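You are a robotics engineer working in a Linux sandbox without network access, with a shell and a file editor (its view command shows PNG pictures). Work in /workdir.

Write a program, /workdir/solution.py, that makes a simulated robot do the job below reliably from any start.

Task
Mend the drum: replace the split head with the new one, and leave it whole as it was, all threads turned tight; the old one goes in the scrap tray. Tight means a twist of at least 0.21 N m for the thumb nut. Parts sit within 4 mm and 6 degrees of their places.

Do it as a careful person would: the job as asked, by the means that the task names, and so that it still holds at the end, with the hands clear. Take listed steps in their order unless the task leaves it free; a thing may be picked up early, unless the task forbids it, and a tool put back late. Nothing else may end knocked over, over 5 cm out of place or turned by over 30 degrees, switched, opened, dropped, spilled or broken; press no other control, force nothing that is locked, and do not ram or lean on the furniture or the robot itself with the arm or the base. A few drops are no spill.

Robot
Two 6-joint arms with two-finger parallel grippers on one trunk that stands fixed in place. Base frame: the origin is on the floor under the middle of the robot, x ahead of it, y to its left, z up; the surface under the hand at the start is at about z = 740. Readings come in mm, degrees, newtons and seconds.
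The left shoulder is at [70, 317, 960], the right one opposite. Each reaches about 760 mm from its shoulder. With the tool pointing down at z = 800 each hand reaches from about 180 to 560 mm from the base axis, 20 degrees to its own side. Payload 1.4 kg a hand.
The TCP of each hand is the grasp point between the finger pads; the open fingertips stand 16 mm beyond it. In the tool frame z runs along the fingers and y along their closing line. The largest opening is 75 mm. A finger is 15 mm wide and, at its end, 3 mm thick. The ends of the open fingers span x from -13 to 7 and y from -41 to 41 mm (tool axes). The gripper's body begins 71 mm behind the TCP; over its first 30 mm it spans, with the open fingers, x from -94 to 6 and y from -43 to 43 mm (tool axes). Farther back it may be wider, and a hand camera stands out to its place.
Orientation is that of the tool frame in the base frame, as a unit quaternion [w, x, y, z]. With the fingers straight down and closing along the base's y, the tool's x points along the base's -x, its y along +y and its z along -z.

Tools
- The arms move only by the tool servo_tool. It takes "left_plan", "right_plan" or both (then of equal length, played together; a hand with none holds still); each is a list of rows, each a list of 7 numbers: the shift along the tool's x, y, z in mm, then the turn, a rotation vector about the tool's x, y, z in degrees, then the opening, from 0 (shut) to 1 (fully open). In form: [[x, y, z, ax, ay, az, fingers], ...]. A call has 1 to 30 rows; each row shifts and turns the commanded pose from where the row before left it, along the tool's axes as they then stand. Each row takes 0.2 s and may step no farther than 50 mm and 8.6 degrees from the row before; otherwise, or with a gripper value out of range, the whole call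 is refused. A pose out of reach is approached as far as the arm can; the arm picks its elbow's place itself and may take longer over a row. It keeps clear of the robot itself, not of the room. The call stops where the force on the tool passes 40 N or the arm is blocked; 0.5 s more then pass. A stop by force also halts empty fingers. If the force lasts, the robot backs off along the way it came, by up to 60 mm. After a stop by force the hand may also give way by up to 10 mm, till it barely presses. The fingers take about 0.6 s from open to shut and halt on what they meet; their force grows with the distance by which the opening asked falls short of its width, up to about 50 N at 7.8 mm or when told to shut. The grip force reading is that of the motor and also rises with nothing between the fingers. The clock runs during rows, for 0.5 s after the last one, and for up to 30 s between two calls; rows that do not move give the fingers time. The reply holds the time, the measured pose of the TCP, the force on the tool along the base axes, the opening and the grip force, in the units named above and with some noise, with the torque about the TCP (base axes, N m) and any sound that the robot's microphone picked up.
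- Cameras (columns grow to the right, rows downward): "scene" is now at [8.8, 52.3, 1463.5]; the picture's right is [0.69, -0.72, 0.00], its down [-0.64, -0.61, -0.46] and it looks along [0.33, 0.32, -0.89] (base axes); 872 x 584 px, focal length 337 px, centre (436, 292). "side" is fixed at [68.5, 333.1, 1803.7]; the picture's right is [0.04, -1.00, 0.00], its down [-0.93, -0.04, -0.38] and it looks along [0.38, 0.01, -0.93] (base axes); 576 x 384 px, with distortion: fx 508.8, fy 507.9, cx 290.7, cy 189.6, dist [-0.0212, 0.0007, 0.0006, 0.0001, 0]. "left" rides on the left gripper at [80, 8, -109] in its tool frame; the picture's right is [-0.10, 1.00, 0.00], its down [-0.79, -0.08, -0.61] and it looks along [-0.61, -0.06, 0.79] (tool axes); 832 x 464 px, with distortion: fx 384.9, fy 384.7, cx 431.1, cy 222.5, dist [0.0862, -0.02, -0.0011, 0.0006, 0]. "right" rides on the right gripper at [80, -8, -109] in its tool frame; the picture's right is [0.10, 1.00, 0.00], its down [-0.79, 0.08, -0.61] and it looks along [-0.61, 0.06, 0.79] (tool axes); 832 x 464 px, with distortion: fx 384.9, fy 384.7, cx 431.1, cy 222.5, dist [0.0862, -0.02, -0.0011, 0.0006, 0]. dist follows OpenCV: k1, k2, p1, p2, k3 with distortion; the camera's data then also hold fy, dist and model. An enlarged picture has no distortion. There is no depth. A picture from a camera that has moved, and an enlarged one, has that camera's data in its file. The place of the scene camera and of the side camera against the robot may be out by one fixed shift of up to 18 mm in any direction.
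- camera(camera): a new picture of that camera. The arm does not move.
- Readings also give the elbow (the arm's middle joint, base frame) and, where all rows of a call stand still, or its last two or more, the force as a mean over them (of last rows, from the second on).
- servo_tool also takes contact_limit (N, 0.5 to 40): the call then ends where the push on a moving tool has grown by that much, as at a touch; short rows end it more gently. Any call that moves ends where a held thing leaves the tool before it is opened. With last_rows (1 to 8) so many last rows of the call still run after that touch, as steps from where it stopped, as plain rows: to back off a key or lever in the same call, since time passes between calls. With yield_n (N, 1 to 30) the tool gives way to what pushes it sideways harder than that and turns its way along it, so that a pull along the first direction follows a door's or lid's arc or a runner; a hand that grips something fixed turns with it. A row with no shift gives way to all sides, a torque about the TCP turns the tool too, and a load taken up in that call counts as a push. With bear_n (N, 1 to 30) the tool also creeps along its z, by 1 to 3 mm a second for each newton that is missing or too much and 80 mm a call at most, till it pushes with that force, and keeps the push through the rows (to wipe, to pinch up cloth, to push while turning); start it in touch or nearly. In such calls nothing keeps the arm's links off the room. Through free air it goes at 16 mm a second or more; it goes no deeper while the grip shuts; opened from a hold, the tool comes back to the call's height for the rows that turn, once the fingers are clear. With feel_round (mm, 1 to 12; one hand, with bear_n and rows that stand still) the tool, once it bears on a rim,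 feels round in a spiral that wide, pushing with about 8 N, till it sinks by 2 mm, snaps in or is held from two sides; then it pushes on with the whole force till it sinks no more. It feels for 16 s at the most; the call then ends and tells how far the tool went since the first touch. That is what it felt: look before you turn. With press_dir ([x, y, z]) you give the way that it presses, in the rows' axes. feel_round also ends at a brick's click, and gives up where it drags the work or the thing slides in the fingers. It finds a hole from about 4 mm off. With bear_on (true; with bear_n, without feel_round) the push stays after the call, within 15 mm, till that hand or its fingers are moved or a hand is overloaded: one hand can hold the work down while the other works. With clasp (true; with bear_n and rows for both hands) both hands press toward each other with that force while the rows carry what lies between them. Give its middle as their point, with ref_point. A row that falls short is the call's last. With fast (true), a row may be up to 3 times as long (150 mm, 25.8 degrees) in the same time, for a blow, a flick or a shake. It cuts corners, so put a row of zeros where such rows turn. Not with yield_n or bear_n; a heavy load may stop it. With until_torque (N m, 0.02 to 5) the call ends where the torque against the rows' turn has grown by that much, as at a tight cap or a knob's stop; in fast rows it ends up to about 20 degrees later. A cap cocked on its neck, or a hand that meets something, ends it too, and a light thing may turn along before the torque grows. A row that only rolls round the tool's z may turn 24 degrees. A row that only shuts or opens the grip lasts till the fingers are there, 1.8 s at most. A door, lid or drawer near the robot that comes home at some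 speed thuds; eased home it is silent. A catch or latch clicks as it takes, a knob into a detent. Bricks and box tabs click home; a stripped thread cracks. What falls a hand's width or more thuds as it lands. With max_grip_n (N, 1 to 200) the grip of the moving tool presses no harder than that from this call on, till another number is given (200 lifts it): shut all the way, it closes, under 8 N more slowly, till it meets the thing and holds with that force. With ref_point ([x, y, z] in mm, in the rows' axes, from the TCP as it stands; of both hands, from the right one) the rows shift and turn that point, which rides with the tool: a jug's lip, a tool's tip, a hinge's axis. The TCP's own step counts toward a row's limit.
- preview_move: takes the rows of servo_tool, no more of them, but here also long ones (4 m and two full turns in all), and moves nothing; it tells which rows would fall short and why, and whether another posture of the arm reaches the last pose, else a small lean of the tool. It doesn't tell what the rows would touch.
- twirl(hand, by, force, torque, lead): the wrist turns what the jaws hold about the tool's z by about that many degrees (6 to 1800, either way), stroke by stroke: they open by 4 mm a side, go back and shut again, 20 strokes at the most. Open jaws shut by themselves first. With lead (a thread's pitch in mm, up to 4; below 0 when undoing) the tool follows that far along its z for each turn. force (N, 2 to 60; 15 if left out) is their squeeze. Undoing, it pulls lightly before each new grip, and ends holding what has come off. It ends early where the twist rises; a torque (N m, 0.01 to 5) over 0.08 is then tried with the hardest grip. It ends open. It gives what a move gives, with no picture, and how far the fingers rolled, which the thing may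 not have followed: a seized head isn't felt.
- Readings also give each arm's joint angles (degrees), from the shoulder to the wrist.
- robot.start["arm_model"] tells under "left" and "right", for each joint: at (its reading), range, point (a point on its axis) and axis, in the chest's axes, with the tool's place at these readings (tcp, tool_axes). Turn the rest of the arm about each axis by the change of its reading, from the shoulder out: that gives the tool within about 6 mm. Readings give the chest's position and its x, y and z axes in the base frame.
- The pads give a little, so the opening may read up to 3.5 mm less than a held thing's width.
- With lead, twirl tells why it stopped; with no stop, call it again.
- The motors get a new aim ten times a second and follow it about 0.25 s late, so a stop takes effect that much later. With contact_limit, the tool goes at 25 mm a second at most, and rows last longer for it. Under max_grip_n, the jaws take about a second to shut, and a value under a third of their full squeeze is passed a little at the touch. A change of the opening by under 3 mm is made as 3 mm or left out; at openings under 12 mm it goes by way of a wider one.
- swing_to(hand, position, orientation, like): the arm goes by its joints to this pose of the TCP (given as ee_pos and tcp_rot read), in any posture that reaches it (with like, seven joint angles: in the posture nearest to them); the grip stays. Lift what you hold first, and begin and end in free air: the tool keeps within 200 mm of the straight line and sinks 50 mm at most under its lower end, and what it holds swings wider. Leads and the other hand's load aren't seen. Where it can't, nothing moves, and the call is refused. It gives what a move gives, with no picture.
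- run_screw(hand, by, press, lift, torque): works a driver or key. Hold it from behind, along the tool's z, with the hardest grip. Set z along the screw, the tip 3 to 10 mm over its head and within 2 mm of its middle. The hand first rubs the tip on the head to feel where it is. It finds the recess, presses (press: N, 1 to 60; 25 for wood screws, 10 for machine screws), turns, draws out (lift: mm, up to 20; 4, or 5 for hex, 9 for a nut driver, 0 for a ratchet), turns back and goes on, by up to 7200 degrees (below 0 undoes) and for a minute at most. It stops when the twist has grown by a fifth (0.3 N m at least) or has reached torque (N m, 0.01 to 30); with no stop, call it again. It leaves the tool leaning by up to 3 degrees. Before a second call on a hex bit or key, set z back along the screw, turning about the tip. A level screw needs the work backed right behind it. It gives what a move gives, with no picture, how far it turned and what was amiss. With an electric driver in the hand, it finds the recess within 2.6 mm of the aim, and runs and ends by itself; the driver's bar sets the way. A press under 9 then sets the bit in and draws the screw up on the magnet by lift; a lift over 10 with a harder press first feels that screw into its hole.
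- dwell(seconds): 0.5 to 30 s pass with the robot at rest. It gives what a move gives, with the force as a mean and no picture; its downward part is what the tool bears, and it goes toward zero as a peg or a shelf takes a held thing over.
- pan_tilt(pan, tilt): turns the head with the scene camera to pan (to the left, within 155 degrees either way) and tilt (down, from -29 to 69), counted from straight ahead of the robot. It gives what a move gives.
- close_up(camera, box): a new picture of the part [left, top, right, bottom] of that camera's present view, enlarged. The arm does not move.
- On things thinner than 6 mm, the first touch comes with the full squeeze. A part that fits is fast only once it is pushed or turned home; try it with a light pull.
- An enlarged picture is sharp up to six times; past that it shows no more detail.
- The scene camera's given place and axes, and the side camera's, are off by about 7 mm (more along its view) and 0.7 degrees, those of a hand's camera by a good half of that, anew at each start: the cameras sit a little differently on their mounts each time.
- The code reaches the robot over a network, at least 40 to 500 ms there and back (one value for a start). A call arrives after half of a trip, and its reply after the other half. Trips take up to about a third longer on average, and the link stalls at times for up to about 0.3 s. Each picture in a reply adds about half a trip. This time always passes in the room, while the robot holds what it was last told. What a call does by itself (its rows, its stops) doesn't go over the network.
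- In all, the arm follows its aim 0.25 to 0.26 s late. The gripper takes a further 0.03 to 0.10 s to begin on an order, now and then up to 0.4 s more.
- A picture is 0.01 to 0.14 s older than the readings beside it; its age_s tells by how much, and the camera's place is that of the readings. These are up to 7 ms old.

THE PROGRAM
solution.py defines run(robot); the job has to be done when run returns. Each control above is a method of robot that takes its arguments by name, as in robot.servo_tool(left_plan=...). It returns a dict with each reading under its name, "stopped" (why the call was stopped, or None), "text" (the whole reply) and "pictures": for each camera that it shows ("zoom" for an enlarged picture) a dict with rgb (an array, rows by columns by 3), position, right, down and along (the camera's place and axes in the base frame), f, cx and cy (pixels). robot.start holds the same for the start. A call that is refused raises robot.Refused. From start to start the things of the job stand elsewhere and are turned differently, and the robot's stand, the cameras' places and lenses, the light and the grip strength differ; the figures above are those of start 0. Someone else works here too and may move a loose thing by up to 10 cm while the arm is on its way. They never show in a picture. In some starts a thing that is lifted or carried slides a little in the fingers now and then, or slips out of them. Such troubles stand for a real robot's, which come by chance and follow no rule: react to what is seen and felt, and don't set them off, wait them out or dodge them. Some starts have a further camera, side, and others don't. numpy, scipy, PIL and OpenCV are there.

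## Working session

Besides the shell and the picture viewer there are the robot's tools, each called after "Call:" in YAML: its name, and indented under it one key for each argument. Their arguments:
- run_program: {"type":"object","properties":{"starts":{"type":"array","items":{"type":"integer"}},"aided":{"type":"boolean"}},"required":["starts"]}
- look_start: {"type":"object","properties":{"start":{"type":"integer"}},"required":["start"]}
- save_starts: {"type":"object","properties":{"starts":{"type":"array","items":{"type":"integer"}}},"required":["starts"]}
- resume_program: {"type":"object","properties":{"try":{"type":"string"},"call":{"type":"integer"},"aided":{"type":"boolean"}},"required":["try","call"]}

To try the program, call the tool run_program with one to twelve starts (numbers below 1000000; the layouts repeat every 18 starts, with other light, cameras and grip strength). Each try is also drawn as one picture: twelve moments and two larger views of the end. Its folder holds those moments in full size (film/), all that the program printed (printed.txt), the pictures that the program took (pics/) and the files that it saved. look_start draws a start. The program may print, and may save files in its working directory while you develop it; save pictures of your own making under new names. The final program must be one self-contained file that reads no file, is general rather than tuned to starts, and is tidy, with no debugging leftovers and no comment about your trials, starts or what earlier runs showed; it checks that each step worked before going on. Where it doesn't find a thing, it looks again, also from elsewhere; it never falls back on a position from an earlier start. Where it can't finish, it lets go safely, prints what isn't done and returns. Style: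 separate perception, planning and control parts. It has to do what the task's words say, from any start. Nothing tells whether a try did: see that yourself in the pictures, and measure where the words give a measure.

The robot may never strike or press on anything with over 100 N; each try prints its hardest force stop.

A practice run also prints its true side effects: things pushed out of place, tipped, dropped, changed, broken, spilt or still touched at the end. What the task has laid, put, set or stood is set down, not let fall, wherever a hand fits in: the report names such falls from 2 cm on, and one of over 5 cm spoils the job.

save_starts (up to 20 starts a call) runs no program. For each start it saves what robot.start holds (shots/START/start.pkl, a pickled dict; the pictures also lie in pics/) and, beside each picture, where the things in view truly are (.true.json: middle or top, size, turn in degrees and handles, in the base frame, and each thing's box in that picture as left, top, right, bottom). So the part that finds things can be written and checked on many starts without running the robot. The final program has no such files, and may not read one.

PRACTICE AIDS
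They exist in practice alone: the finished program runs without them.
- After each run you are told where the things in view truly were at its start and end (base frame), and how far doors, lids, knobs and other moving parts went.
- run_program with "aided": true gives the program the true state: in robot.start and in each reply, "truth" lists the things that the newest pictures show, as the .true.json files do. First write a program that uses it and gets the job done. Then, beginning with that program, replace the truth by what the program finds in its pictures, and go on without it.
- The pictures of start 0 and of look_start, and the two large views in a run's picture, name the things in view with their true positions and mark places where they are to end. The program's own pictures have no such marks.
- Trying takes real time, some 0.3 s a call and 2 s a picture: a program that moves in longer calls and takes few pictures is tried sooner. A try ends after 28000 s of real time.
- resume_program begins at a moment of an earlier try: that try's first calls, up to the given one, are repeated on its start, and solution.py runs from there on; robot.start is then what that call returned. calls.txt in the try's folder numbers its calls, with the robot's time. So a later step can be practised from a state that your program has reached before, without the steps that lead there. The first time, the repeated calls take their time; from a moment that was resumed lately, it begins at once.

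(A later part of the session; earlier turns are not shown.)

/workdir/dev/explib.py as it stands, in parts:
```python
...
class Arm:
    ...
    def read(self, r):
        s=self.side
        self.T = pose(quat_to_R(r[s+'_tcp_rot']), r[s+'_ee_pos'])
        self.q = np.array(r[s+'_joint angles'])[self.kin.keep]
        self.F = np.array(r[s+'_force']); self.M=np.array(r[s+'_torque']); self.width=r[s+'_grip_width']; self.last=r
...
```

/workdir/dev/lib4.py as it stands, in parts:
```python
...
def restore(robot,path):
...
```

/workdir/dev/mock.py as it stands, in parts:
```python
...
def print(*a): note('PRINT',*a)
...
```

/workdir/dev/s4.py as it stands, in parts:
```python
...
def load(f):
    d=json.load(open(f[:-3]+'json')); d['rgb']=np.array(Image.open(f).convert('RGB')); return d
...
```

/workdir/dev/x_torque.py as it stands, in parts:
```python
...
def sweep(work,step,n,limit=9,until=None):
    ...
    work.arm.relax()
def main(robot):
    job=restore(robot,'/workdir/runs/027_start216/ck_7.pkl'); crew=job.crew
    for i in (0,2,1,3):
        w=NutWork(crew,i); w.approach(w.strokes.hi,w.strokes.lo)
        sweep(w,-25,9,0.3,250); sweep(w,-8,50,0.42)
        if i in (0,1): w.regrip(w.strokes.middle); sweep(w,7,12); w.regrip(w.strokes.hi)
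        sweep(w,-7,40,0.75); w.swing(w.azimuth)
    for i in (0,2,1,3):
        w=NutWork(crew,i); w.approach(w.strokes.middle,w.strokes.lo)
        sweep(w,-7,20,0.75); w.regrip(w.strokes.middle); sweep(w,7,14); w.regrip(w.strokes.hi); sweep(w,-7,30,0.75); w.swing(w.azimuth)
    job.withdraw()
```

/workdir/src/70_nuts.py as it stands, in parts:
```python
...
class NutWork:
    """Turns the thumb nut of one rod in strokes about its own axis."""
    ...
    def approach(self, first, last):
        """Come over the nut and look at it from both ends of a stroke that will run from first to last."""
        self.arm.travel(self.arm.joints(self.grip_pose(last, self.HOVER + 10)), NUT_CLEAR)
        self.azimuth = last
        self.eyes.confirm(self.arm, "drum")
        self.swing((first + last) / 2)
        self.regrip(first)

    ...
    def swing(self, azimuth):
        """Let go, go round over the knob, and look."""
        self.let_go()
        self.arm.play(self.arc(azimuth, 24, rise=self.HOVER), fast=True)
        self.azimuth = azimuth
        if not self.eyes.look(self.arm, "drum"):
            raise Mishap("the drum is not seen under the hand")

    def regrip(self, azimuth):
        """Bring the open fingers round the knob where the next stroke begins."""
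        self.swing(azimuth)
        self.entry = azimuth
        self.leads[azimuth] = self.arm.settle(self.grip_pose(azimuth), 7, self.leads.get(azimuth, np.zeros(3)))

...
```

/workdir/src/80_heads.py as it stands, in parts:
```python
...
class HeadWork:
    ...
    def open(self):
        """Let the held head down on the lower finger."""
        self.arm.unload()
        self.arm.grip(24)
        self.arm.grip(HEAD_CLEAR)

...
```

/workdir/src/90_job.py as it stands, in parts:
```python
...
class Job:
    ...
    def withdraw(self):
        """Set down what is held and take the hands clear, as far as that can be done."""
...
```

```bash
cd /workdir && cat src/90_job.py && cat dev/sweeps.py && cat build.sh final.sh
```

```text
# ======================================================================================
# The job as a whole
# ======================================================================================

class Job:
    """The steps of the repair. Each one starts from what the world holds, so it can be repeated after a mishap."""

    TRIES = 7

    def __init__(self, robot):
        self.crew = Crew(robot)
        self.world = self.crew.world
        self.setbacks = (Mishap, robot.Refused, ValueError, cv2.error)
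        self.tightened = [0] * 4                        # how often each nut has been drawn up
        self.steps = [("find the parts", self.crew.survey),
                      ("take the thumb nuts off", self.remove_nuts),
                      ("take the hoop off", self.remove_hoop),
                      ("put the split head in the scrap tray", self.scrap_old_head),
                      ("lay the new head on the shell", self.fit_new_head),
                      ("put the hoop back", self.fit_hoop),
                      ("put the thumb nuts back", self.fit_nuts),
                      ("tighten the thumb nuts", self.tighten_nuts),
                      ("leave the drum in its place", self.bring_drum_home),
                      ("check the drum", self.check)]

    def nut_order(self, rods, crosswise=False):
        crew = self.crew
        order = plan_nut_order(self.world, crew.reaches, crew.arm and crew.arm.name, rods, crosswise)
        return sorted(order, key=lambda i: NUTS[i] != crew.load)

    def remove_nuts(self):
        crew, world = self.crew, self.world
        world.remove("hoop's place")
        plan = plan_hoop(world, crew.reaches, crew.eye)
        if plan:
            world.stand("hoop's place", plan[2])
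        keep_out = head_room(world, crew.reaches)
        for i in self.nut_order([i for i, name in enumerate(NUTS) if not world.stands_on(name, 0)]):
            if NUTS[i] in world.fitted:
                NutWork(crew, i).take_off()
            NutCarry(crew, i, keep_out).stand()
        world.remove("hoop's place")

    def take_hoop(self):
        crew = self.crew
        if not crew.load:
            side, grip = needed(plan_hoop_take(self.world, crew.reaches, crew.eye), "no arm can take the hoop")
            HoopWork(crew, side).take(grip)

    def remove_hoop(self):
        crew, world = self.crew, self.world
        if "hoop" in world.fitted:
            side, grip, spot = needed(plan_hoop(world, crew.reaches, crew.eye), "no arm can carry the hoop to a free place")
            HoopWork(crew, side).take(grip)
        else:
            self.take_hoop()
            spot = plan_hoop_spot(world, crew.reaches, crew.arm.name, inv(crew.arm.load_pose), crew.arm.tool)[1]
        HoopWork(crew, crew.arm.name).set_down(needed(spot, "there is no place for the hoop"))

    def pose_on_drum(self, name):
        """The pose in the drum's frame of a part that should lie on the drum."""
        T = self.crew.fitted_pose(name)
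        if not near_seat(name, T):
            self.world.lose(name, self.world.pose(name))
            raise Mishap(f"the {name} is not seen on its seat")
        return T

    def seat_head(self, name):
        """See that a head lies level on the shell, pushing it over where it does not; returns whether it does."""
        for _ in range(4):
            T = self.pose_on_drum(name)
            if on_seat(name, T):
                return True
            nudge_head(self.crew, name, T)
        return False

    def scrap_old_head(self):
        crew, world = self.crew, self.world
        if "old head" in world.fitted:
            self.seat_head("old head")
        if "old head" not in world.standing:
            work = HeadWork(crew, "old head", "drum", "tray")
            if not crew.load:
                work.take_from_shell()
            work.leave_in_tray()
            if not crew.find("old head"):
                world.lose("old head", world.pose("old head"))
                raise Mishap("the split head is not seen in the scrap tray")
        if not world.stands_on("old head", TRAY_FLOOR):
            raise Unfinished("the split head does not lie in the scrap tray")

    def fit_new_head(self):
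        crew, world = self.crew, self.world
        if "new head" in world.standing and not world.stands_on("new head", NEW_HEAD_LEVEL):
            raise Unfinished("the new head lies where no finger gets under it")
        if "new head" not in world.fitted:
            work = HeadWork(crew, "new head", "rest", "drum")
            if not crew.load:
                work.take_from_rest()
            work.lay_on_shell()
        if not self.seat_head("new head"):
            raise Mishap("the new head does not lie level on the shell")

    def fit_hoop(self):
        crew, world = self.crew, self.world
        for _ in range(4):
            if "hoop" in world.fitted and on_seat("hoop", self.pose_on_drum("hoop")):
                return
            self.take_hoop()
            quarter = plan_hoop_quarter(world, crew.arm.reach, inv(crew.arm.load_pose), crew.eye)
            HoopWork(crew, crew.arm.name).put_on(quarter)
        raise Mishap("the hoop does not lie level on the head")

    def fit_nuts(self):
        world = self.world
        rods = [i for i, name in enumerate(NUTS) if name not in world.fitted or world.fitted[name][2, 3] > NUT_SEAT + 1.1]
        for i in self.nut_order(rods):
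            if NUTS[i] not in world.fitted:
                NutCarry(self.crew, i).fetch()
            NutWork(self.crew, i).run_down()

    def tighten_nuts(self):
        """Twice round, crosswise, since each nut eases the others as it draws the hoop down."""
        for done in range(2):
            for i in self.nut_order([i for i in range(4) if self.tightened[i] == done], crosswise=True):
                NutWork(self.crew, i).tighten()
                self.tightened[i] += 1

    def bring_drum_home(self):
        crew, world = self.crew, self.world
        for _ in range(4):
            if not crew.find("drum"):
                raise Mishap("the drum is not seen")
            note('astray', world.astray()[:2, 3], heading(world.astray()[:, 0]))  #DBG
            if world.share_astray() < 0.6:
                return
            side, grip = needed(plan_hoop_take(world, crew.reaches, crew.eye), "no arm can take the drum by its hoop")
            HoopWork(crew, side).slide_home(grip)
        if world.share_astray() > 0.95:
            raise Unfinished("the drum has crept from its place")

    def check(self):
        for name in ("hoop", *NUTS):
            if not any(on_seat(name, self.crew.fitted_pose(name)) for _ in range(2)):
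                raise Unfinished(f"the {name} is not seen on its seat")

    def persist(self, step):
        """Carry a step out, looking again and repeating it after each mishap."""
        mishaps, trouble = collections.Counter(), None
        while max(mishaps.values(), default=0) < self.TRIES:
            try:
                if trouble and self.crew.arm:
                    self.crew.recover()
                return step()
            except self.setbacks as mishap:
                trouble = str(mishap)
                mishaps[len(self.world.fitted), sum(self.tightened)] += 1
                print(f"Trying again: {trouble}")
                trace()  #DBG
        raise Unfinished(trouble)

    def withdraw(self):
        """Set down what is held and take the hands clear, as far as that can be done."""
        crew = self.crew
        for _ in range(3):
            try:
                if crew.load:
                    crew.put_aside()
                if crew.arm and not crew.load:
                    crew.arm.back_off()
                    crew.park(crew.arm)
                return
            except self.setbacks as mishap:
                print(f"While withdrawing: {mishap}")

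    def do(self):
        while self.steps:
            try:
                checkpoint(self)  #DBG
                self.persist(self.steps[0][1])
            except Unfinished as reason:
                self.withdraw()
                print(f"Stopped because {reason}. Not done: {', '.join(text for text, _ in self.steps)}.")
                return
            del self.steps[0]
        self.withdraw()
        print("The drum is mended.")


def run(robot):
    Job(robot).do()
import sys
for l in open(sys.argv[1]+'/notes.txt'):
    if l.startswith('SWEEP'): print('\n'+l.strip(),end=': ')
    elif l.startswith('T '):
        _,i,a,m,d,z=l.split(); print(f'{a}:{m}'+(f'(d{d})' if d not in('0','-0') else ''),end=' ')
    elif l.startswith('   # ') or 'Error' in l or 'Mishap' in l: print('\n',l[:150])
#!/bin/bash
# usage: build.sh [dev files...]
cd /workdir; cat src/*.py "$@" > solution.py; python3 -c "import ast;ast.parse(open('solution.py').read())"
#!/bin/bash
# the self-contained program, without the development lines
cd /workdir; cat src/*.py | grep -v '#DBG$' > "${1:-solution.py}"
python3 dev/lint.py "${1:-solution.py}"
```

```bash
cd /workdir && bash build.sh dev/lib4.py dev/x_torque.py && tail -3 runs/027_start216/calls.txt && sed -n 827,832p runs/027_start216/calls.txt | cut -c1-200 && grep CHECKPOINT runs/027_start216/notes.txt && ls runs | tail -5
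```

```text
1061 1907.0 s close_up
1062 1908.5 s close_up
1063 1910.9 s servo_tool
827 1527.4 s servo_tool
828 1528.6 s servo_tool
829 1528.7 s camera
830 1531.3 s swing_to
831 1535.3 s servo_tool
832 1535.4 s camera
CHECKPOINT 0 0 find the parts t 0 real 0
CHECKPOINT 1 20 take the thumb nuts off t 27.9 real 63
CHECKPOINT 2 358 take the hoop off t 658.8 real 1224
CHECKPOINT 3 372 put the split head in the scrap tray t 692.6 real 1280
CHECKPOINT 4 421 lay the new head on the shell t 775.0 real 1383
CHECKPOINT 5 466 put the hoop back t 857.1 real 1500
CHECKPOINT 6 521 put the thumb nuts back t 971.3 real 1744
CHECKPOINT 7 829 tighten the thumb nuts t 1528.6 real 2601
CHECKPOINT 8 1054 leave the drum in its place t 1895.7 real 3314
CHECKPOINT 9 1057 check the drum t 1901.5 real 3319
027_start224
027_start225
027_start226
027_start227
028_start0
```

Call:
resume_program:
  try: "027_start216"
  call: 829
  aided: true

```text
start 216: the program ran to its end; ended at 2446 s after 994 calls; force stops 0; side effects: none; picture: runs/029_start216/film.png
truly, at the start (base frame, mm): new head middle [545.0, 660.0, 779.0], turned -63.0 degrees; drum hoop middle [390.0, 350.0, 821.0], turned -90.0 degrees; thumb nut middle [460.0, 280.0, 831.0], turned -90.0 degrees; thumb nut middle [460.0, 420.0, 831.0], turned -90.0 degrees; thumb nut middle [320.0, 420.0, 831.0], turned -90.0 degrees; thumb nut middle [320.0, 280.0, 831.0], turned -90.0 degrees; split head middle [390.0, 350.0, 809.0], turned -90.0 degrees; scrap tray top [451.0, 56.0, 744.0], turned -92.0 degrees; scrap tray middle [451.0, 56.0, 755.0], turned -92.0 degrees; small drum shell middle [390.0, 350.0, 783.0], turned -90.0 degrees
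truly, at the end (base frame, mm): new head middle [384.0, 351.0, 809.0], turned -20.0 degrees; drum hoop middle [385.0, 352.0, 821.0], turned -97.0 degrees; thumb nut middle [447.0, 274.0, 830.0], turned 1.0 degrees; thumb nut middle [462.0, 413.0, 830.0], turned 107.0 degrees; thumb nut middle [323.0, 428.0, 830.0], turned 43.0 degrees; thumb nut middle [307.0, 289.0, 831.0], turned 171.0 degrees; split head middle [472.0, 82.0, 752.0], turned -110.0 degrees; scrap tray top [451.0, 56.0, 744.0], turned -92.0 degrees; small drum shell middle [385.0, 351.0, 783.0], turned -96.0 degrees
```

```bash
cd /workdir && python3 dev/sweeps.py runs/029_start216
```

```text
SWEEP 0 -25 count 0.95: 318:0.08 293:0.09 268:0.09 244:0.06 
SWEEP 0 -8 count 0.68: 236:0.04 228:0.05 220:0.06 212:0.04 204:0.04 196:0.08 188:0.04 181:0.08 173:0.09 165:0.10 158:0.02 150:0.06 142:0.05 134:0.03 127:0.05 119:0.09 112:0.05 104:0.06 97:0.11 89:0.09 82:0.06 74:0.06 67:0.06 59:0.02 52:0.14 45:0.10 39:0.18 33:0.26 27:0.28 22:0.34 17:0.39 13:0.46 
SWEEP 0 7 count 0.04: 17:-0.39 22:-0.31 27:-0.24 32:-0.21 38:-0.17 44:-0.13 50:-0.11 56:-0.09 62:-0.12 69:-0.09 75:-0.05 82:-0.10 
SWEEP 0 -7 count 0.22: 75:0.03 68:0.11 60:0.05 53:0.13 47:0.10 41:0.16 35:0.28 30:0.24 25:0.35 21:0.40 17:0.41 14:0.38 11:0.53 8:0.57 6:0.54 4:0.56 2:0.55 0:0.56 -2:0.61 -3:0.61 -5:0.64 -5:0.66(d-1) -7:0.62(d-1) -8:0.63(d-1) -9:0.53(d-2) -10:0.55(d-4) -11:0.57(d-4) -11:0.53(d-4) -12:0.53(d-4) -13:0.45(d-4) -13:0.41(d-4) -14:0.44(d-4) -14:0.56(d-4) -15:0.57(d-4) -16:0.59(d-4) -17:0.69(d-4) -18:0.57(d-4) -19:0.55(d-4) -19:0.58(d-4) -20:0.48(d-4) 
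SWEEP 2 -25 count 0.95: 318:0.15 294:0.16 270:0.14 247:0.17 
SWEEP 2 -8 count 0.69: 240:0.15 234:0.17 227:0.15 220:0.19 214:0.17 207:0.18 201:0.20 194:0.24 188:0.17 182:0.18 176:0.24 170:0.24 164:0.16(d-1) 158:0.16(d-1) 152:0.18(d-1) 146:0.24(d-1) 140:0.27(d-1) 134:0.22(d-1) 128:0.24(d-1) 122:0.27(d-1) 121:0.51(d-1) 
SWEEP 2 -7 count 0.32: 121:0.49 121:0.52 121:0.63 121:0.57 121:0.46 
SWEEP 1 -25 count 0.95: 318:0.07 293:0.07 269:0.08 244:0.11 
SWEEP 1 -8 count 0.68: 236:0.04 228:0.04 220:0.07 212:0.06 204:0.04 196:0.06 188:0.04 182:0.03(d-1) 174:0.04(d-1) 166:0.06(d-1) 158:0.04(d-1) 150:0.09(d-1) 142:0.11(d-1) 134:0.06(d-1) 126:0.06(d-1) 119:0.09(d-1) 112:0.05(d-1) 105:0.02(d-1) 99:0.09(d-1) 92:0.09(d-1) 86:0.15(d-1) 81:0.24(d-1) 75:0.25(d-1) 70:0.33(d-1) 66:0.35(d-1) 63:0.40(d-1) 60:0.44(d-1) 
SWEEP 1 7 count 0.15: 63:-0.33 67:-0.32 71:-0.31 76:-0.28 81:-0.23 87:-0.14 92:-0.11 99:-0.08 105:-0.03 111:-0.03 117:0.00 123:-0.05 
SWEEP 1 -7 count 0.34: 117:0.10 110:0.05 104:0.09 99:0.09 93:0.03 88:0.10 83:0.21 78:0.19 74:0.31 70:0.31 66:0.36 63:0.43 59:0.45 57:0.53 54:0.53 52:0.55 49:0.55 48:0.56 46:0.61 45:0.57(d-1) 44:0.58(d-1) 43:0.56(d-1) 42:0.52(d-1) 41:0.46(d-1) 41:0.44(d-1) 40:0.43(d-1) 40:0.55(d-1) 39:0.52(d-1) 39:0.59(d-2) 38:0.65(d-2) 37:0.59(d-2) 36:0.61(d-2) 35:0.65(d-2) 34:0.56(d-2) 34:0.54(d-2) 33:0.53(d-2) 33:0.44(d-2) 32:0.47(d-2) 32:0.49(d-2) 31:0.55(d-2) 
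SWEEP 3 -25 count 0.95: 317:0.02 292:0.05 267:0.06 243:0.06 
SWEEP 3 -8 count 0.67: 235:0.03 227:0.05 219:0.06 211:0.07 203:0.03 195:0.03 187:-0.03 179:0.03 171:0.08 163:0.06 154:0.07 146:0.00 138:0.07 130:0.04 122:0.02 115:0.05 107:0.11 100:0.15 94:0.20 87:0.19 81:0.28 76:0.36 71:0.40 69:0.43 
SWEEP 3 -7 count 0.18: 68:0.43 65:0.48 63:0.57 60:0.58 57:0.62 55:0.65 54:0.62 53:0.61 52:0.52 51:0.37 51:0.38 50:0.50 49:0.59 49:0.64 48:0.65 47:0.52 46:0.52 46:0.44 45:0.37 45:0.50 44:0.53 43:0.60 43:0.59 41:0.49 41:0.51 40:0.45 40:0.41 40:0.38 
SWEEP 0 -7 count 0.00: -20:0.48 -20:0.60 -20:0.67 -21:0.53 -21:0.44 
SWEEP 0 7 count 0.00: -20:-0.45 -19:-0.50 -18:-0.46 -17:-0.39 -16:-0.71 -15:-0.44(d2) -14:-0.42(d4) -13:-0.51(d4) -12:-0.53(d4) -11:-0.60(d4) -10:-0.58(d4) -9:-0.58(d4) -8:-0.57(d4) -7:-0.47(d4) 
SWEEP 0 -7 count 0.10: -7:0.59 -7:0.55 -7:0.60 -8:0.51 -8:0.46 
SWEEP 2 -7 count 0.26: 121:0.58(d-1) 121:0.55(d-1) 121:0.46(d-1) 121:0.48(d-1) 121:0.54(d-1) 
SWEEP 2 7 count 0.21: 128:-0.04 134:-0.06 141:-0.08 148:-0.06 155:-0.09 161:-0.04 168:-0.06 175:-0.06 182:-0.08 189:-0.07 196:-0.02 203:-0.07 210:-0.05 217:-0.10 
SWEEP 2 -7 count 0.48: 210:0.04 204:0.03 197:0.03 190:0.11 184:0.06 178:0.04 172:0.02 166:0.04 159:0.03 154:0.03 147:0.07 141:0.07 135:0.05 128:0.06 122:0.05 121:0.50 121:0.53 121:0.62 122:0.58(d-1) 
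SWEEP 1 -7 count 0.00: 30:0.63(d-1) 29:0.53(d-2) 29:0.64(d-2) 28:0.60(d-4) 27:0.67(d-4) 26:0.62(d-5) 
SWEEP 1 7 count 0.00: 27:-0.40(d3) 28:-0.55(d4) 29:-0.44(d7) 
SWEEP 1 -7 count 0.03: 29:0.43 29:0.52(d-1) 28:0.53(d-1) 27:0.48(d-1) 27:0.39(d-1) 27:0.39(d-1) 26:0.48(d-1) 26:0.51(d-1) 
SWEEP 3 -7 count 0.00: 39:0.46 38:0.57 38:0.49 37:0.45 37:0.43 36:0.51 36:0.58 35:0.56 34:0.52 34:0.50 34:0.42 33:0.51 33:0.53 
SWEEP 3 7 count 0.00: 33:-0.53 34:-0.47 35:-0.29 36:-0.44 37:-0.54 38:-0.55 39:-0.60 40:-0.48 41:-0.51 42:-0.35 43:-0.44 43:-0.42 44:-0.51 45:-0.52 
SWEEP 3 -7 count 0.13: 45:0.36 45:0.43 44:0.50 44:0.51 43:0.40 43:0.38 42:0.41 42:0.49 41:0.52 40:0.45 40:0.42 39:0.33 39:0.46 38:0.56 38:0.57 37:0.48 36:0.45 36:0.44 36:0.42 35:0.55 35:0.56 
```

```bash
cd /workdir && ls runs/028_start0; head -c 6000 runs/028_start0/notes.txt | grep -v "^   " | head -40; grep -c . runs/028_start0/notes.txt; grep -n "THREAD\b" src/*.py | head -3; grep -n "NUT_SEAT *=\|NUT_SEAT,.*=" src/*.py
```

```text
calls.txt
film
film.png
log.pkl
notes.txt
o0016.jpg
o0018.jpg
o0020.jpg
o0024.jpg
o0036.jpg
pics
printed.txt
solution.py
drum 0.568859556669317 [np.float32(0.5295629), np.float32(0.37536162), np.float32(0.337442)]
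head 0.5138858797782772 [np.float32(1.0), np.float32(0.6433822), np.float32(0.5337036)]
tray 0.645406738697924 [np.float32(1.0236309)]
 look new head s 0.4 # 16 sup 0.51 n 327 sur 0 d [-1.8 -3.6  3.6  0. ] est [555.3 637.5] -0.0 true [545, 660, 779] -63 0
 look tray s 0.4 # 18 sup 0.65 n 359 sur 4 d [-0.3 14.6  2.6 -0. ] est [462.6  31.4] 88.1 
 look drum s 0.4 # 20 sup 0.63 n 1182 sur 1 d [ 1.   1.9 -0.2 -0.3] est [399.9 328.5] 44.9 true [390, 350, 783] -90 0
  core s 0 # 20 sup 0.76 n 471 sur 2 d [ 0.   0.1 -0.1 -0. ]
fingers 0.9070519531040281 [-7.31  0.98  4.88  0.45 -0.21 -0.29]
 look drum l 0.4 # 24 sup 0.62 n 850 sur 6 d [ -3.   44.1 -10.6   1.6] est [398.9 330.8] 44.6 true [390, 350, 783] -90 0
  core l 0 # 24 sup 0.76 n 294 sur 0 d [ 0.5  0.3  0.  -0.1]
 look drum l 0.4 # 27 sup 0.66 n 949 sur 1 d [ 4.6  0.7  2.2 -0.1] est [398.9 339.9] 44.7 true [390, 350, 783] -90 0
  core l 0 # 27 sup 0.73 n 386 sur 0 d [ 0.3 -0.3  0.1  0. ]
 look drum l 0.4 # 30 sup 0.53 n 855 sur 3 d [-1.2 -0.5  2.5  0.4] est [401.5 339.3] 44.7 true [390, 350, 783] -90 0
  core l 0 # 30 sup 0.71 n 257 sur 2 d [0.1 1.  0.3 0.2]
 look drum l 0.4 # 33 sup 0.66 n 900 sur 1 d [ 0.6  0.1  0.6 -0.1] est [404.3 341.4] 44.7 true [390, 350, 783] -90 0
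  core l 0 # 33 sup 0.72 n 383 sur 1 d [ 0.3  0.4  0.1 -0. ]
 look drum l 0.4 # 36 sup 0.63 n 1014 sur 2 d [ 0.8  2.4 -0.8  0.1] est [403.9 342.1] 44.6 true [390, 350, 783] -90 0
  core l 0 # 36 sup 0.75 n 431 sur 3 d [ 0.8  1.2 -0.2  0. ]
 look drum l 0.4 # 39 sup 0.50 n 863 sur 1 d [-0.3  0.8 -0.3 -0.2] est [403.7 342. ] 44.5 true [390, 350, 783] -90 0
  core l 0 # 39 sup 0.66 n 264 sur 1 d [-0.2  0.3  0.  -0.1]
errors [ 0.19 -0.04  0.09 -4.97 -2.87  1.11 -7.42 -3.2   3.4   0.04 -0.08  0.06  0.8   0.26 -0.08 -0.09 -0.5   0.38] drum [403.38 342.18]
NUT 1 left 0 -83 127 t 57.5
 look drum l 0.4 # 43 sup 0.51 n 261 sur 1 d [ 0.7  1.5 -0.1  0.3] est [403.4 342.2] 44.4 true [390, 350, 783] -90 0
  core l 0 # 43 sup 0.68 n 85 sur 1 d [ 0.1  0.9 -0.   0. ]
 look drum l 0.4 # 46 sup 0.57 n 492 sur 2 d [-1.6  0.1 -0.7 -0.1] est [403.1 342.7] 44.4 true [390, 350, 783] -90 0
  core l 0 # 46 sup 0.70 n 181 sur 2 d [-1.  -0.4 -0.1 -0.1]
 look drum l 0.4 # 49 sup 0.55 n 845 sur 1 d [ 0.2  0.2 -0.2 -0. ] est [402.9 342.3] 44.4 true [390, 350, 783] -90 0
  core l 0 # 49 sup 0.64 n 314 sur 1 d [ 0.1  0.1 -0.  -0.1]
SWEEP 1 5
T nut 1 turn     3 Mz -0.33 drum   0 hand   -4.5 27.7 [-3.9 -1.7  0. ] 831.0 [812.0, 849.0] [809.0, 833.0]
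T nut 1 turn     5 Mz -0.30 drum   0 hand   -1.5 27.7 [-4.3 -1.9 -0.8] 831.0 [812.0, 849.0] [809.0, 833.0]
T nut 1 turn     8 Mz -0.31 drum   0 hand    1.6 27.7 [-3.8 -1.3  0.5] 831.0 [812.0, 849.0] [809.0, 833.0]
T nut 1 turn    12 Mz -0.24 drum   0 hand    5.0 27.7 [ 0.1 -1.2  1.4] 831.0 [812.0, 849.0] [809.0, 833.0]
T nut 1 turn    16 Mz -0.24 drum   0 hand    8.8 27.7 [-3.9 -2.5  0.3] 831.0 [812.0, 849.0] [809.0, 833.0]
T nut 1 turn    20 Mz -0.16 drum   0 hand   12.6 27.7 [-2.6 -1.5  2.1] 831.0 [812.0, 849.0] [809.0, 833.0]
T nut 1 turn    24 Mz -0.08 drum   0 hand   16.8 27.7 [-3.1 -0.8  1.8] 831.0 [812.0, 849.0] [809.0, 833.0]
T nut 1 turn    28 Mz -0.08 drum   0 hand   21.2 27.7 [-3.1 -1.5  1.4] 831.0 [812.0, 849.0] [809.0, 833.0]
T nut 1 turn    33 Mz -0.02 drum   0 hand   25.7 27.7 [1.1 0.7 4.4] 831.0 [812.0, 8
323
src/20_shapes.py:16:THREAD = 6.5                                            # mm, and so turns, from a nut's seat to where it comes free
src/20_shapes.py:226:        return np.hypot(*off[:2]) < 5 and off[2] < THREAD + 5
src/65_crew.py:146:            world.fitted[name] = shift(z=THREAD * (name in NUTS)) @ SEATS[name]
src/20_shapes.py:10:HEAD_SEAT, HOOP_SEAT, NUT_SEAT = 60.8, 68.8, 71.8       # undersides of the parts above the table
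```

```bash
cd /workdir && python3 - <<'E'
import pickle,json
d=pickle.load(open('runs/029_start216/log.pkl','rb'))
print(type(d),len(d))
x=d[-1]; print(type(x)); 
def show(x,dep=0):
    if isinstance(x,dict): 
        for k,v in x.items(): print(' '*dep,k,str(v)[:900] if k=='truth' else str(v)[:80])
    else:
        for y in x: 
            if isinstance(y,dict): show(y,dep+2)
            else: print(str(y)[:100])
show(d[-3])
E
```

```text
<class 'list'> 995
<class 'tuple'>
servo_tool
   left_plan [[-4.28374707, -1.29813005, -9.50035745, 0.53314665, -0.98584715, 0.4824759, 0.7
   stopped None
   text t: 2440.4
left_ee_pos: [445.9, 274.9, 898.5]
left_tcp_rot: [-0.044, -0.223, 0.97
   t 2440.4
   left_ee_pos [445.9, 274.9, 898.5]
   left_tcp_rot [-0.044, -0.223, 0.973, 0.033]
   left_force [-1.1, -0.1, -1.9]
   left_torque [-0.03, -0.03, 0.02]
   left_grip_width 58.6
   left_grip_force 0.0
   left_joint angles [1.7, 42.5, 0.0, 65.9, 77.4, 92.4, 27.6]
   left_elbow [258.1, 293.9, 1154.9]
   right_ee_pos [118.5, -517.8, 1043.2]
   right_tcp_rot [0.143, 0.599, 0.78, -0.111]
   right_force [0.5, 0.6, -0.6]
   right_torque [0.0, 0.0, 0.05]
   right_grip_width 33.8
   right_grip_force 0.1
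   right_joint angles [-74.9, -17.7, 0.0, 104.9, 72.1, 90.2, 0.2]
   right_elbow [44.0, -242.0, 1211.1]
   left joints allow a turn about the tool's z of [150.0, -90.0]
   chest position [-0.1, -0.1, 959.9]
   chest axes [[1.0, 0.0, 0.0], [0.0, 1.0, 0.0], [0.0, 0.0, 1.0]]
   head pan, tilt [40.6, 54.5]
   truth [{'name': 'new head', 'centre': [384.0, 351.0, 809.0], 'size': [169.0, 169.0, 16.0], 'yaw': -20.0, 'tilt': 0, 'foot_top_z': [801.0, 817.0]}, {'name': 'drum hoop', 'centre': [385.0, 352.0, 821.0], 'size': [178.0, 178.0, 24.0], 'yaw': -97.0, 'tilt': 0, 'foot_top_z': [809.0, 833.0]}, {'name': 'thumb nut', 'centre': [447.0, 274.0, 830.0], 'size': [29.0, 29.0, 37.0], 'yaw': 1.0, 'tilt': 0, 'foot_top_z': [812.0, 849.0]}, {'name': 'thumb nut', 'centre': [462.0, 413.0, 830.0], 'size': [29.0, 29.0, 37.0], 'yaw': 107.0, 'tilt': 0, 'foot_top_z': [812.0, 849.0]}, {'name': 'thumb nut', 'centre': [323.0, 428.0, 830.0], 'size': [29.0, 29.0, 37.0], 'yaw': 43.0, 'tilt': 0, 'foot_top_z': [812.0, 849.0]}, {'name': 'thumb nut', 'centre': [307.0, 289.0, 831.0], 'size': [29.0, 29.0, 37.0], 'yaw': 171.0, 'tilt': 0, 'foot_top_z': [812.0, 849.0]}, {'name': 'split head', 'centre': [472.0, 82.0, 752.0], 'size': [1
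   pictures {}
```

```bash
cd /workdir && awk '/^SWEEP/{printf "\n%s: ",$0} /^T nut/{printf "%s:%s ",$5,$7}' runs/028_start0/notes.txt; echo; sed -n 1,40p src/20_shapes.py
```

```text
SWEEP 1 5: 3:-0.33 5:-0.30 8:-0.31 12:-0.24 16:-0.24 20:-0.16 24:-0.08 28:-0.08 33:-0.02 38:-0.05 43:-0.08 47:-0.02 
SWEEP 1 -6: 42:0.04 36:0.05 31:0.07 26:0.08 21:0.16 16:0.19 12:0.32 8:0.24 5:0.27 2:0.34 0:0.47 0:0.53 0:0.62 0:0.64 0:0.62 0:0.63 0:0.55 0:0.40 0:0.47 0:0.50 0:0.57 0:0.63 0:0.67 0:0.58 0:0.52 0:0.49 0:0.42 0:0.47 0:0.58 0:0.62 0:0.67 0:0.57 0:0.50 0:0.47 0:0.38 0:0.45 0:0.56 0:0.63 0:0.65 0:0.58 0:0.58 0:0.50 0:0.41 0:0.49 0:0.43 0:0.45 0:0.56 0:0.61 0:0.54 0:0.48 0:0.36 0:0.41 0:0.58 0:0.64 0:0.54 0:0.46 0:0.41 0:0.51 0:0.65 0:0.64 0:0.50 0:0.43 0:0.43 0:0.53 0:0.58 0:0.59 0:0.53 0:0.44 0:0.44 0:0.61 0:0.66 0:0.53 0:0.48 0:0.42 0:0.59 0:0.56 0:0.56 0:0.56 0:0.45 0:0.48 
SWEEP 1 6: 2:-0.28 4:-0.24 6:-0.22 8:-0.29 12:-0.25 15:-0.23 19:-0.19 23:-0.14 27:-0.10 32:-0.05 36:-0.09 41:-0.06 45:-0.07 50:-0.06 
SWEEP 1 -6: 44:0.04 37:0.01 30:0.06 24:0.11 17:0.10 11:0.20 7:0.29 2:0.28 0:0.40 0:0.55 0:0.68 0:0.72 0:0.59 0:0.43 0:0.53 0:0.59 0:0.56 0:0.57 0:0.72 


# ======================================================================================
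# Perception: the shapes of the parts
# ======================================================================================

TABLE = 740.0
PLATE = np.array([(-60, -410, 870), (152, 410, 895.0)])  # corners of the robot's shoulder plate
ROD_CIRCLE, ROD_TOP = 99.0, 86.0
HEAD_SEAT, HOOP_SEAT, NUT_SEAT = 60.8, 68.8, 71.8       # undersides of the parts above the table
SHELL_RADIUS, SHELL_TOP = 76.0, 74.8
HEAD_RADIUS, HEAD_HEIGHT = 84.5, 16.0
HOOP_WALL, HOOP_HEIGHT, EAR_REACH = 82.6, 24.0, 109.0
NUT_HEIGHT, KNOB_RADIUS, KNOB_FOOT = 37.2, 14.1, 23.3
NUT_LYING = 72.0                                        # tilt of a nut that lies on its side
THREAD = 6.5                                            # mm, and so turns, from a nut's seat to where it comes free
NEW_HEAD_LEVEL = 31.0                                   # underside of the new head on its rest
TRAY_HALF, TRAY_FLOOR, TRAY_HEIGHT = 115.0, 4.0, 30.0
LEAFLET_HEIGHT = 270.0
QUARTERS = [turn(z=90 * i) for i in range(4)]
RING_TILTS = {0: 1, 8: 6, 16: 12, 24: 16, 32: 20, 40: 24}   # ways to lie: a tilt, and in how many directions it is tried


class Group:
    """Shapes that move as one; the muted ones only hide the others."""

    def __init__(self, parts, muted=()):
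        self.parts, self.muted = list(parts), list(muted)

    def edges(self, eye):
        return np.vstack([moved_rows(T, shape.edges(apply(inv(T), eye))) for shape, T in self.parts])

    def hides(self, P, eye):
        hidden = np.zeros(len(P), bool)
        for shape, T in self.parts + self.muted:
            hidden |= shape.hides(apply(inv(T), P), apply(inv(T), eye))
        return hidden


class Nut:
```

```bash
cd /workdir && cat dev/helix.py; ls -d runs/025_*; python3 dev/helix.py runs/025_* | cut -c1-260
```

```text
# true height of each nut against its true turns, from an aided run
import pickle,sys,numpy as np
from scipy.spatial.transform import Rotation as R
def wrap(a): return (a+180)%360-180
for run in sys.argv[1:]:
    L=pickle.load(open(run+'/log.pkl','rb'))
    tracks={}; drum=None; hand={'left':None,'right':None}; turned={}
    for i,(n,kw,r) in enumerate(L):
        t=r.get('truth'); t=t['things'] if isinstance(t,dict) else t
        if r.get('pictures'):
            for x in t or []:
                if x['name']=='small drum shell': drum=(np.array(x['centre']),x['yaw'])
        if drum is None: continue
        def rod(c):
            d=np.array(c[:2])-drum[0][:2]
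            if abs(np.hypot(*d)-99)>22: return None
            return int(round(wrap(np.degrees(np.arctan2(d[1],d[0]))-drum[1]-45)/90))%4
        for s in hand:
            if s+'_tcp_rot' in r:
                M=R.from_quat(np.roll(r[s+'_tcp_rot'],-1)).as_matrix(); h=np.degrees(np.arctan2(M[1,1],M[0,1]))
                if n=='servo_tool' and s+'_plan' in kw and 25<r[s+'_grip_width']<30 and hand[s] is not None:
                    k=rod(r[s+'_ee_pos']); P=np.array(kw[s+'_plan']); ask=float((P[:,3:6]@M[2]).sum())
                    if k is not None: turned[k]=turned.get(k,0)+ask/2+wrap(h-hand[s]-ask/2)
                hand[s]=h
        if not r.get('pictures'): continue
        for x in t or []:
            if x['name']=='thumb nut' and 825<x['centre'][2]<840 and x['tilt']<4:
                k=rod(x['centre'])
                if k is not None: tracks.setdefault(k,[]).append((i,x['yaw']-drum[1],x['centre'][2],*x['foot_top_z'],turned.get(k,0)))
    import re
    mid=int(re.search(r'CHECKPOINT 4 (\d+)',open(run+'/notes.txt').read())[1])
    for k,T in sorted(tracks.items()):
        T=np.array(T); out=[]
        for part,ref in ((T[T[:,0]<mid],0),(T[T[:,0]>mid],-1)):
            if len(part)<3: continue
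            a=[0]
            for p,q in zip(part[:-1],part[1:]):
                e=q[5]-p[5]; a.append(a[-1]+e+wrap(q[1]-p[1]-e))
            a=(np.array(a)-a[ref])/360; ok=a<5.6
            lo=max((part[ok,j]-0.5+o-a[ok]).max() for j,o in ((2,0),)); hi=min((part[ok,j]+0.5+o-a[ok]).min() for j,o in ((2,0),))
            flo=(part[ok,3]-0.5-a[ok]).max(); fhi=(part[ok,3]+0.5-a[ok]).min()
            out.append('z %.2f..%.2f foot %.2f..%.2f turns %.2f hand %.2f'%(lo,hi,flo,fhi,a.max(),abs(part[-1,5]-part[0,5])/360))
        print(run[-8:],k,' | '.join(out))
runs/025_start36
runs/025_start38
runs/025_start39
runs/025_start44
runs/025_start47
runs/025_start55
runs/025_start58
runs/025_start59
runs/025_start63
runs/025_start66
runs/025_start67
runs/025_start69
_start36 0 z 830.60..830.76 foot 812.18..812.27 turns 5.88 hand 5.90 | z 830.33..830.39 foot 811.81..811.86 turns 6.34 hand 6.35
_start36 1 z 830.59..830.76 foot 812.01..812.17 turns 5.89 hand 5.90 | z 830.21..830.28 foot 811.70..811.73 turns 6.46 hand 6.48
_start36 2 z 830.59..830.76 foot 812.17..812.26 turns 5.89 hand 5.90 | z 830.32..830.39 foot 811.81..811.84 turns 6.35 hand 6.38
_start36 3 z 830.59..830.76 foot 812.17..812.26 turns 5.89 hand 5.90 | z 830.52..830.59 foot 812.05..812.11 turns 6.14 hand 6.18
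_start38 0 z 830.50..830.74 foot 812.00..812.24 turns 5.94 hand 5.90 | z 830.33..830.36 foot 811.83..811.85 turns 6.35 hand 6.34
_start38 1 z 830.59..830.75 foot 812.17..812.26 turns 5.82 hand 5.83 | z 830.50..830.55 foot 812.01..812.07 turns 6.16 hand 6.20
_start38 2 z 830.59..830.75 foot 812.17..812.26 turns 5.89 hand 5.90 | z 830.50..830.41 foot 811.83..811.87 turns 6.32 hand 6.34
_start38 3 z 830.67..830.76 foot 812.17..812.26 turns 5.90 hand 5.91 | z 830.15..830.25 foot 811.70..811.73 turns 6.49 hand 6.50
_start39 0 z 830.61..830.77 foot 812.04..812.19 turns 5.86 hand 5.90 | z 830.39..830.48 foot 811.90..811.93 turns 6.28 hand 6.33
_start39 1 z 830.61..830.69 foot 812.17..812.25 turns 5.90 hand 5.90 | z 830.61..830.62 foot 812.11..812.18 turns 6.06 hand 6.10
_start39 2 z 830.59..830.76 foot 812.17..812.27 turns 5.89 hand 5.90 | z 830.55..830.44 foot 811.86..811.89 turns 6.31 hand 6.36
_start39 3 z 830.59..830.75 foot 812.17..812.26 turns 5.89 hand 5.90 | z 830.55..830.28 foot 811.72..811.79 turns 6.45 hand 6.57
_start44 0 z 830.58..830.75 foot 812.17..812.25 turns 5.84 hand 5.84 | z 830.19..830.27 foot 811.68..811.73 turns 6.47 hand 6.49
_start44 1 z 830.61..830.70 foot 812.14..812.17 turns 5.91 hand 5.90 | z 830.27..830.37 foot 811.82..811.91 turns 6.39 hand 6.42
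_start44 2 z 830.59..830.76 foot 812.17..812.26 turns 5.89 hand 5.90 | z 830.52..830.61 foot 812.02..812.06 turns 6.15 hand 6.16
_start44 3 z 830.59..830.75 foot 812.17..812.26 turns 5.89 hand 5.90 | z 830.28..830.36 foot 811.77..811.81 turns 6.38 hand 6.46
_start47 0 z 830.58..830.75 foot 812.16..812.24 turns 5.85 hand 5.84 | z 830.20..830.26 foot 811.68..811.72 turns 6.47 hand 6.49
_start47 1 z 830.65..830.73 foot 812.11..812.18 turns 5.85 hand 5.89 | z 830.29..830.36 foot 811.79..811.82 turns 6.36 hand 6.38
_start47 2 z 830.59..830.76 foot 812.17..812.27 turns 5.88 hand 5.90 | z 830.51..830.59 foot 812.01..812.05 turns 6.15 hand 6.17
_start47 3 z 830.59..830.76 foot 812.17..812.26 turns 5.83 hand 5.83 | z 830.32..830.38 foot 811.85..811.90 turns 6.35 hand 6.36
_start55 0 z 830.57..830.74 foot 812.16..812.23 turns 5.86 hand 5.84 | z 830.23..830.30 foot 811.72..811.75 turns 6.43 hand 6.49
_start55 1 z 830.54..830.84 foot 812.17..812.18 turns 5.88 hand 5.89 | z 830.33..830.43 foot 811.83..811.88 turns 6.33 hand 6.36
_start55 2 z 830.59..830.75 foot 812.17..812.26 turns 5.82 hand 5.83 | z 830.52..830.62 foot 812.03..812.08 turns 6.15 hand 6.16
_start55 3 z 830.58..830.75 foot 812.16..812.24 turns 5.85 hand 5.84 | z 830.33..830.39 foot 811.81..811.86 turns 6.34 hand 6.38
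_start58 0 z 830.59..830.76 foot 812.17..812.26 turns 5.89 hand 5.90 | z 830.33..830.41 foot 811.82..811.86 turns 6.34 hand 6.39
_start58 1 z 830.67..830.69 foot 812.10..812.27 turns 5.91 hand 5.90 | z 830.19..830.28 foot 811.70..811.74 turns 6.46 hand 6.48
_start58 2 z 830.60..830.76 foot 812.18..812.27 turns 5.89 hand 5.90 | z 830.33..830.40 foot 811.86..811.91 turns 6.33 hand 6.44
_start58 3 z 830.59..830.76 foot 812.17..812.27 turns 5.88 hand 5.90 | z 830.53..830.61 foot 812.06..812.11 turns 6.13 hand 6.16
_start59 0 z 830.59..830.76 foot 812.17..812.27 turns 5.89 hand 5.90 | z 830.33..830.41 foot 811.82..811.86 turns 6.34 hand 6.35
_start59 1 z 830.58..830.75 foot 812.16..812.24 turns 5.84 hand 5.84 | z 830.21..830.30 foot 811.60..811.72 turns 6.46 hand 6.47
_start59 2 z 830.59..830.76 foot 812.18..812.27 turns 5.89 hand 5.90 | z 830.32..830.39 foot 811.81..811.85 turns 6.35 hand 6.36
_start59 3 z 830.59..830.75 foot 812.17..812.25 turns 5.83 hand 5.84 | z 830.51..830.59 foot 812.04..812.09 turns 6.15 hand 6.19
_start63 0 z 830.59..830.75 foot 812.17..812.26 turns 5.89 hand 5.90 | z 830.24..830.32 foot 811.74..811.77 turns 6.42 hand 6.48
_start63 1 z 830.51..830.84 foot 812.17..812.17 turns 5.91 hand 5.90 | z 830.36..830.44 foot 811.87..811.91 turns 6.30 hand 6.38
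_start63 2 z 830.59..830.75 foot 812.17..812.26 turns 5.90 hand 5.90 | z 830.56..830.64 foot 812.09..812.14 turns 6.10 hand 6.16
_start63 3 z 830.59..830.75 foot 812.17..812.25 turns 5.84 hand 5.84 | z 830.35..830.41 foot 811.89..811.93 turns 6.31 hand 6.39
_start66 0 z 830.59..830.76 foot 812.17..812.25 turns 5.83 hand 5.43
_start66 1 z 830.52..830.83 foot 812.17..812.17 turns 5.90 hand 5.90
_start66 2 z 830.59..830.75 foot 812.17..812.27 turns 5.89 hand 5.90
_start66 3 z 830.59..830.75 foot 812.17..812.26 turns 5.89 hand 5.90
_start67 0 z 830.59..830.76 foot 812.18..812.27 turns 5.89 hand 5.90 | z 830.20..830.28 foot 811.70..811.74 turns 6.46 hand 6.45
_start67 1 z 830.63..830.68 foot 812.16..812.28 turns 5.91 hand 5.90 | z 830.31..830.41 foot 811.81..811.82 turns 6.36 hand 6.32
_start67 2 z 830.59..830.75 foot 812.17..812.26 turns 5.89 hand 5.90 | z 830.50..830.56 foot 811.98..812.01 turns 6.19 hand 6.18
_start67 3 z 830.59..830.76 foot 812.17..812.27 turns 5.88 hand 5.90 | z 830.28..830.35 foot 811.79..811.86 turns 6.39 hand 6.39Traceback (most recent call last):
  File "/workdir/dev/helix.py", line 31, in <module>
    mid=int(re.search(r'CHECKPOINT 4 (\d+)',open(run+'/notes.txt').read())[1])
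            ~~~~~~~~~~~~~~~~~~~~~~~~~~~~~~~~~~~~~~~~~~~~~~~~~~~~~~~~~~~~~~^^^
TypeError: 'NoneType' object is not subscriptable
```

```bash
cd /workdir && python3 - <<'E'
s=open('dev/x_torque.py').read()
i=s.index('def main')
s2=s[:i]+'''def main(robot):
    job=restore(robot,'/workdir/runs/027_start216/ck_7.pkl'); crew=job.crew
    for i in (1,2,3,0):
        w=NutWork(crew,i); w.approach(w.strokes.hi,w.strokes.lo)
        sweep(w,-36,6,0.3,140); w.swing(w.azimuth)
    for i in (0,2,1,3):
        w=NutWork(crew,i); w.approach(w.strokes.hi,w.strokes.lo)
        sweep(w,-7,40,0.42); w.swing(w.azimuth)
    for i in (0,2,1,3):
        w=NutWork(crew,i); w.approach(w.strokes.middle,w.strokes.lo)
        sweep(w,6,9); w.regrip(w.strokes.hi); sweep(w,-7,30,0.5); w.swing(w.azimuth)
    job.withdraw()
'''
open('dev/x_torque2.py','w').write(s2)
E
bash build.sh dev/lib4.py dev/x_torque2.py
```

```text
(no output)
```

Call:
resume_program:
  try: "027_start216"
  call: 829
  aided: true

```text
start 216: the program ran to its end; ended at 2124 s after 535 calls; force stops 0; side effects: none; picture: runs/030_start216/film.png
truly, at the start (base frame, mm): new head middle [545.0, 660.0, 779.0], turned -63.0 degrees; drum hoop middle [390.0, 350.0, 821.0], turned -90.0 degrees; thumb nut middle [460.0, 280.0, 831.0], turned -90.0 degrees; thumb nut middle [460.0, 420.0, 831.0], turned -90.0 degrees; thumb nut middle [320.0, 420.0, 831.0], turned -90.0 degrees; thumb nut middle [320.0, 280.0, 831.0], turned -90.0 degrees; split head middle [390.0, 350.0, 809.0], turned -90.0 degrees; scrap tray top [451.0, 56.0, 744.0], turned -92.0 degrees; scrap tray middle [451.0, 56.0, 755.0], turned -92.0 degrees; small drum shell middle [390.0, 350.0, 783.0], turned -90.0 degrees
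truly, at the end (base frame, mm): new head middle [389.0, 361.0, 809.0], turned -27.0 degrees; drum hoop middle [391.0, 361.0, 821.0], turned -104.0 degrees; thumb nut middle [442.0, 276.0, 830.0], turned 15.0 degrees; thumb nut middle [475.0, 412.0, 830.0], turned 158.0 degrees; thumb nut middle [339.0, 445.0, 830.0], turned 53.0 degrees; thumb nut middle [306.0, 309.0, 830.0], turned 90.0 degrees; split head middle [472.0, 82.0, 752.0], turned -110.0 degrees; scrap tray top [451.0, 56.0, 744.0], turned -92.0 degrees; small drum shell middle [390.0, 360.0, 783.0], turned -104.0 degrees
```

```bash
cd /workdir && python3 dev/sweeps.py runs/030_start216
```

```text
SWEEP 1 -36 count 0.95: 306:0.04 271:0.05 235:0.03 199:0.06 164:0.02(d-1) 128:0.02 
SWEEP 2 -36 count 0.95: 306:0.00 270:0.08 235:0.07 199:0.06 164:0.03 128:0.03 
SWEEP 3 -36 count 0.95: 307:0.08 272:0.08 236:0.08 201:0.05 165:0.04 130:0.08 
SWEEP 0 -36 count 0.95: 307:0.04 271:0.08 235:0.08 199:0.01 164:0.03 128:0.08 
SWEEP 0 -7 count 0.36: 122:0.07 115:0.05 108:0.02 101:0.04 94:0.08 87:0.10 81:0.12 75:0.14 69:0.23 63:0.27 58:0.35 54:0.35 50:0.42 49:0.35 49:0.43 
SWEEP 2 -7 count 0.36: 122:0.13 115:0.08 109:0.10 103:0.16 97:0.19 91:0.17 86:0.16 80:0.26 75:0.24 70:0.36 66:0.31 62:0.48 
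SWEEP 1 -7 count 0.36: 121:0.04 115:-0.02 108:0.01 101:0.07 95:0.10 89:0.07 83:0.04 77:0.03 72:0.14 67:0.18 62:0.29 58:0.35 54:0.40 52:0.48 
SWEEP 3 -7 count 0.36: 123:0.03 117:0.04 110:0.09 103:0.08 97:0.11 90:0.08 85:0.15 79:0.18 74:0.23 70:0.33 66:0.36 62:0.39 59:0.54 
SWEEP 0 6 count 0.11: 51:-0.47 54:-0.47 57:-0.41 60:-0.39 63:-0.33 67:-0.28 70:-0.23 75:-0.19 79:-0.16 
SWEEP 0 -7 count 0.20: 73:0.22 69:0.35 64:0.39 61:0.40 58:0.49 55:0.49 53:0.49 51:0.56 
SWEEP 2 6 count 0.17: 66:-0.26 70:-0.21 75:-0.12 80:-0.03 86:-0.08 91:-0.05 97:-0.03 103:-0.03 108:-0.05 
SWEEP 2 -7 count 0.30: 101:0.06 95:0.04 89:0.08 82:0.06 75:0.19 70:0.17 65:0.27 60:0.31 56:0.32 53:0.42 49:0.45 48:0.52 
SWEEP 1 6 count 0.14: 54:-0.40 57:-0.34 60:-0.37 63:-0.27 67:-0.20 71:-0.19 76:-0.15 81:-0.08 86:-0.05 
SWEEP 1 -7 count 0.23: 79:0.05 73:0.17 68:0.23 63:0.24 59:0.36(d-1) 55:0.37(d-1) 51:0.44(d-1) 49:0.44(d-2) 46:0.47(d-2) 44:0.46(d-3) 42:0.35(d-6) 
SWEEP 3 6 count 0.16: 63:-0.38 66:-0.30 70:-0.27 74:-0.21 79:-0.13 84:-0.11 89:-0.04 94:-0.03 100:-0.07 
SWEEP 3 -7 count 0.28: 93:-0.04 86:0.06 79:0.13 73:0.25 69:0.34 64:0.34 60:0.39 57:0.35(d-2) 57:0.25(d-7) 
```

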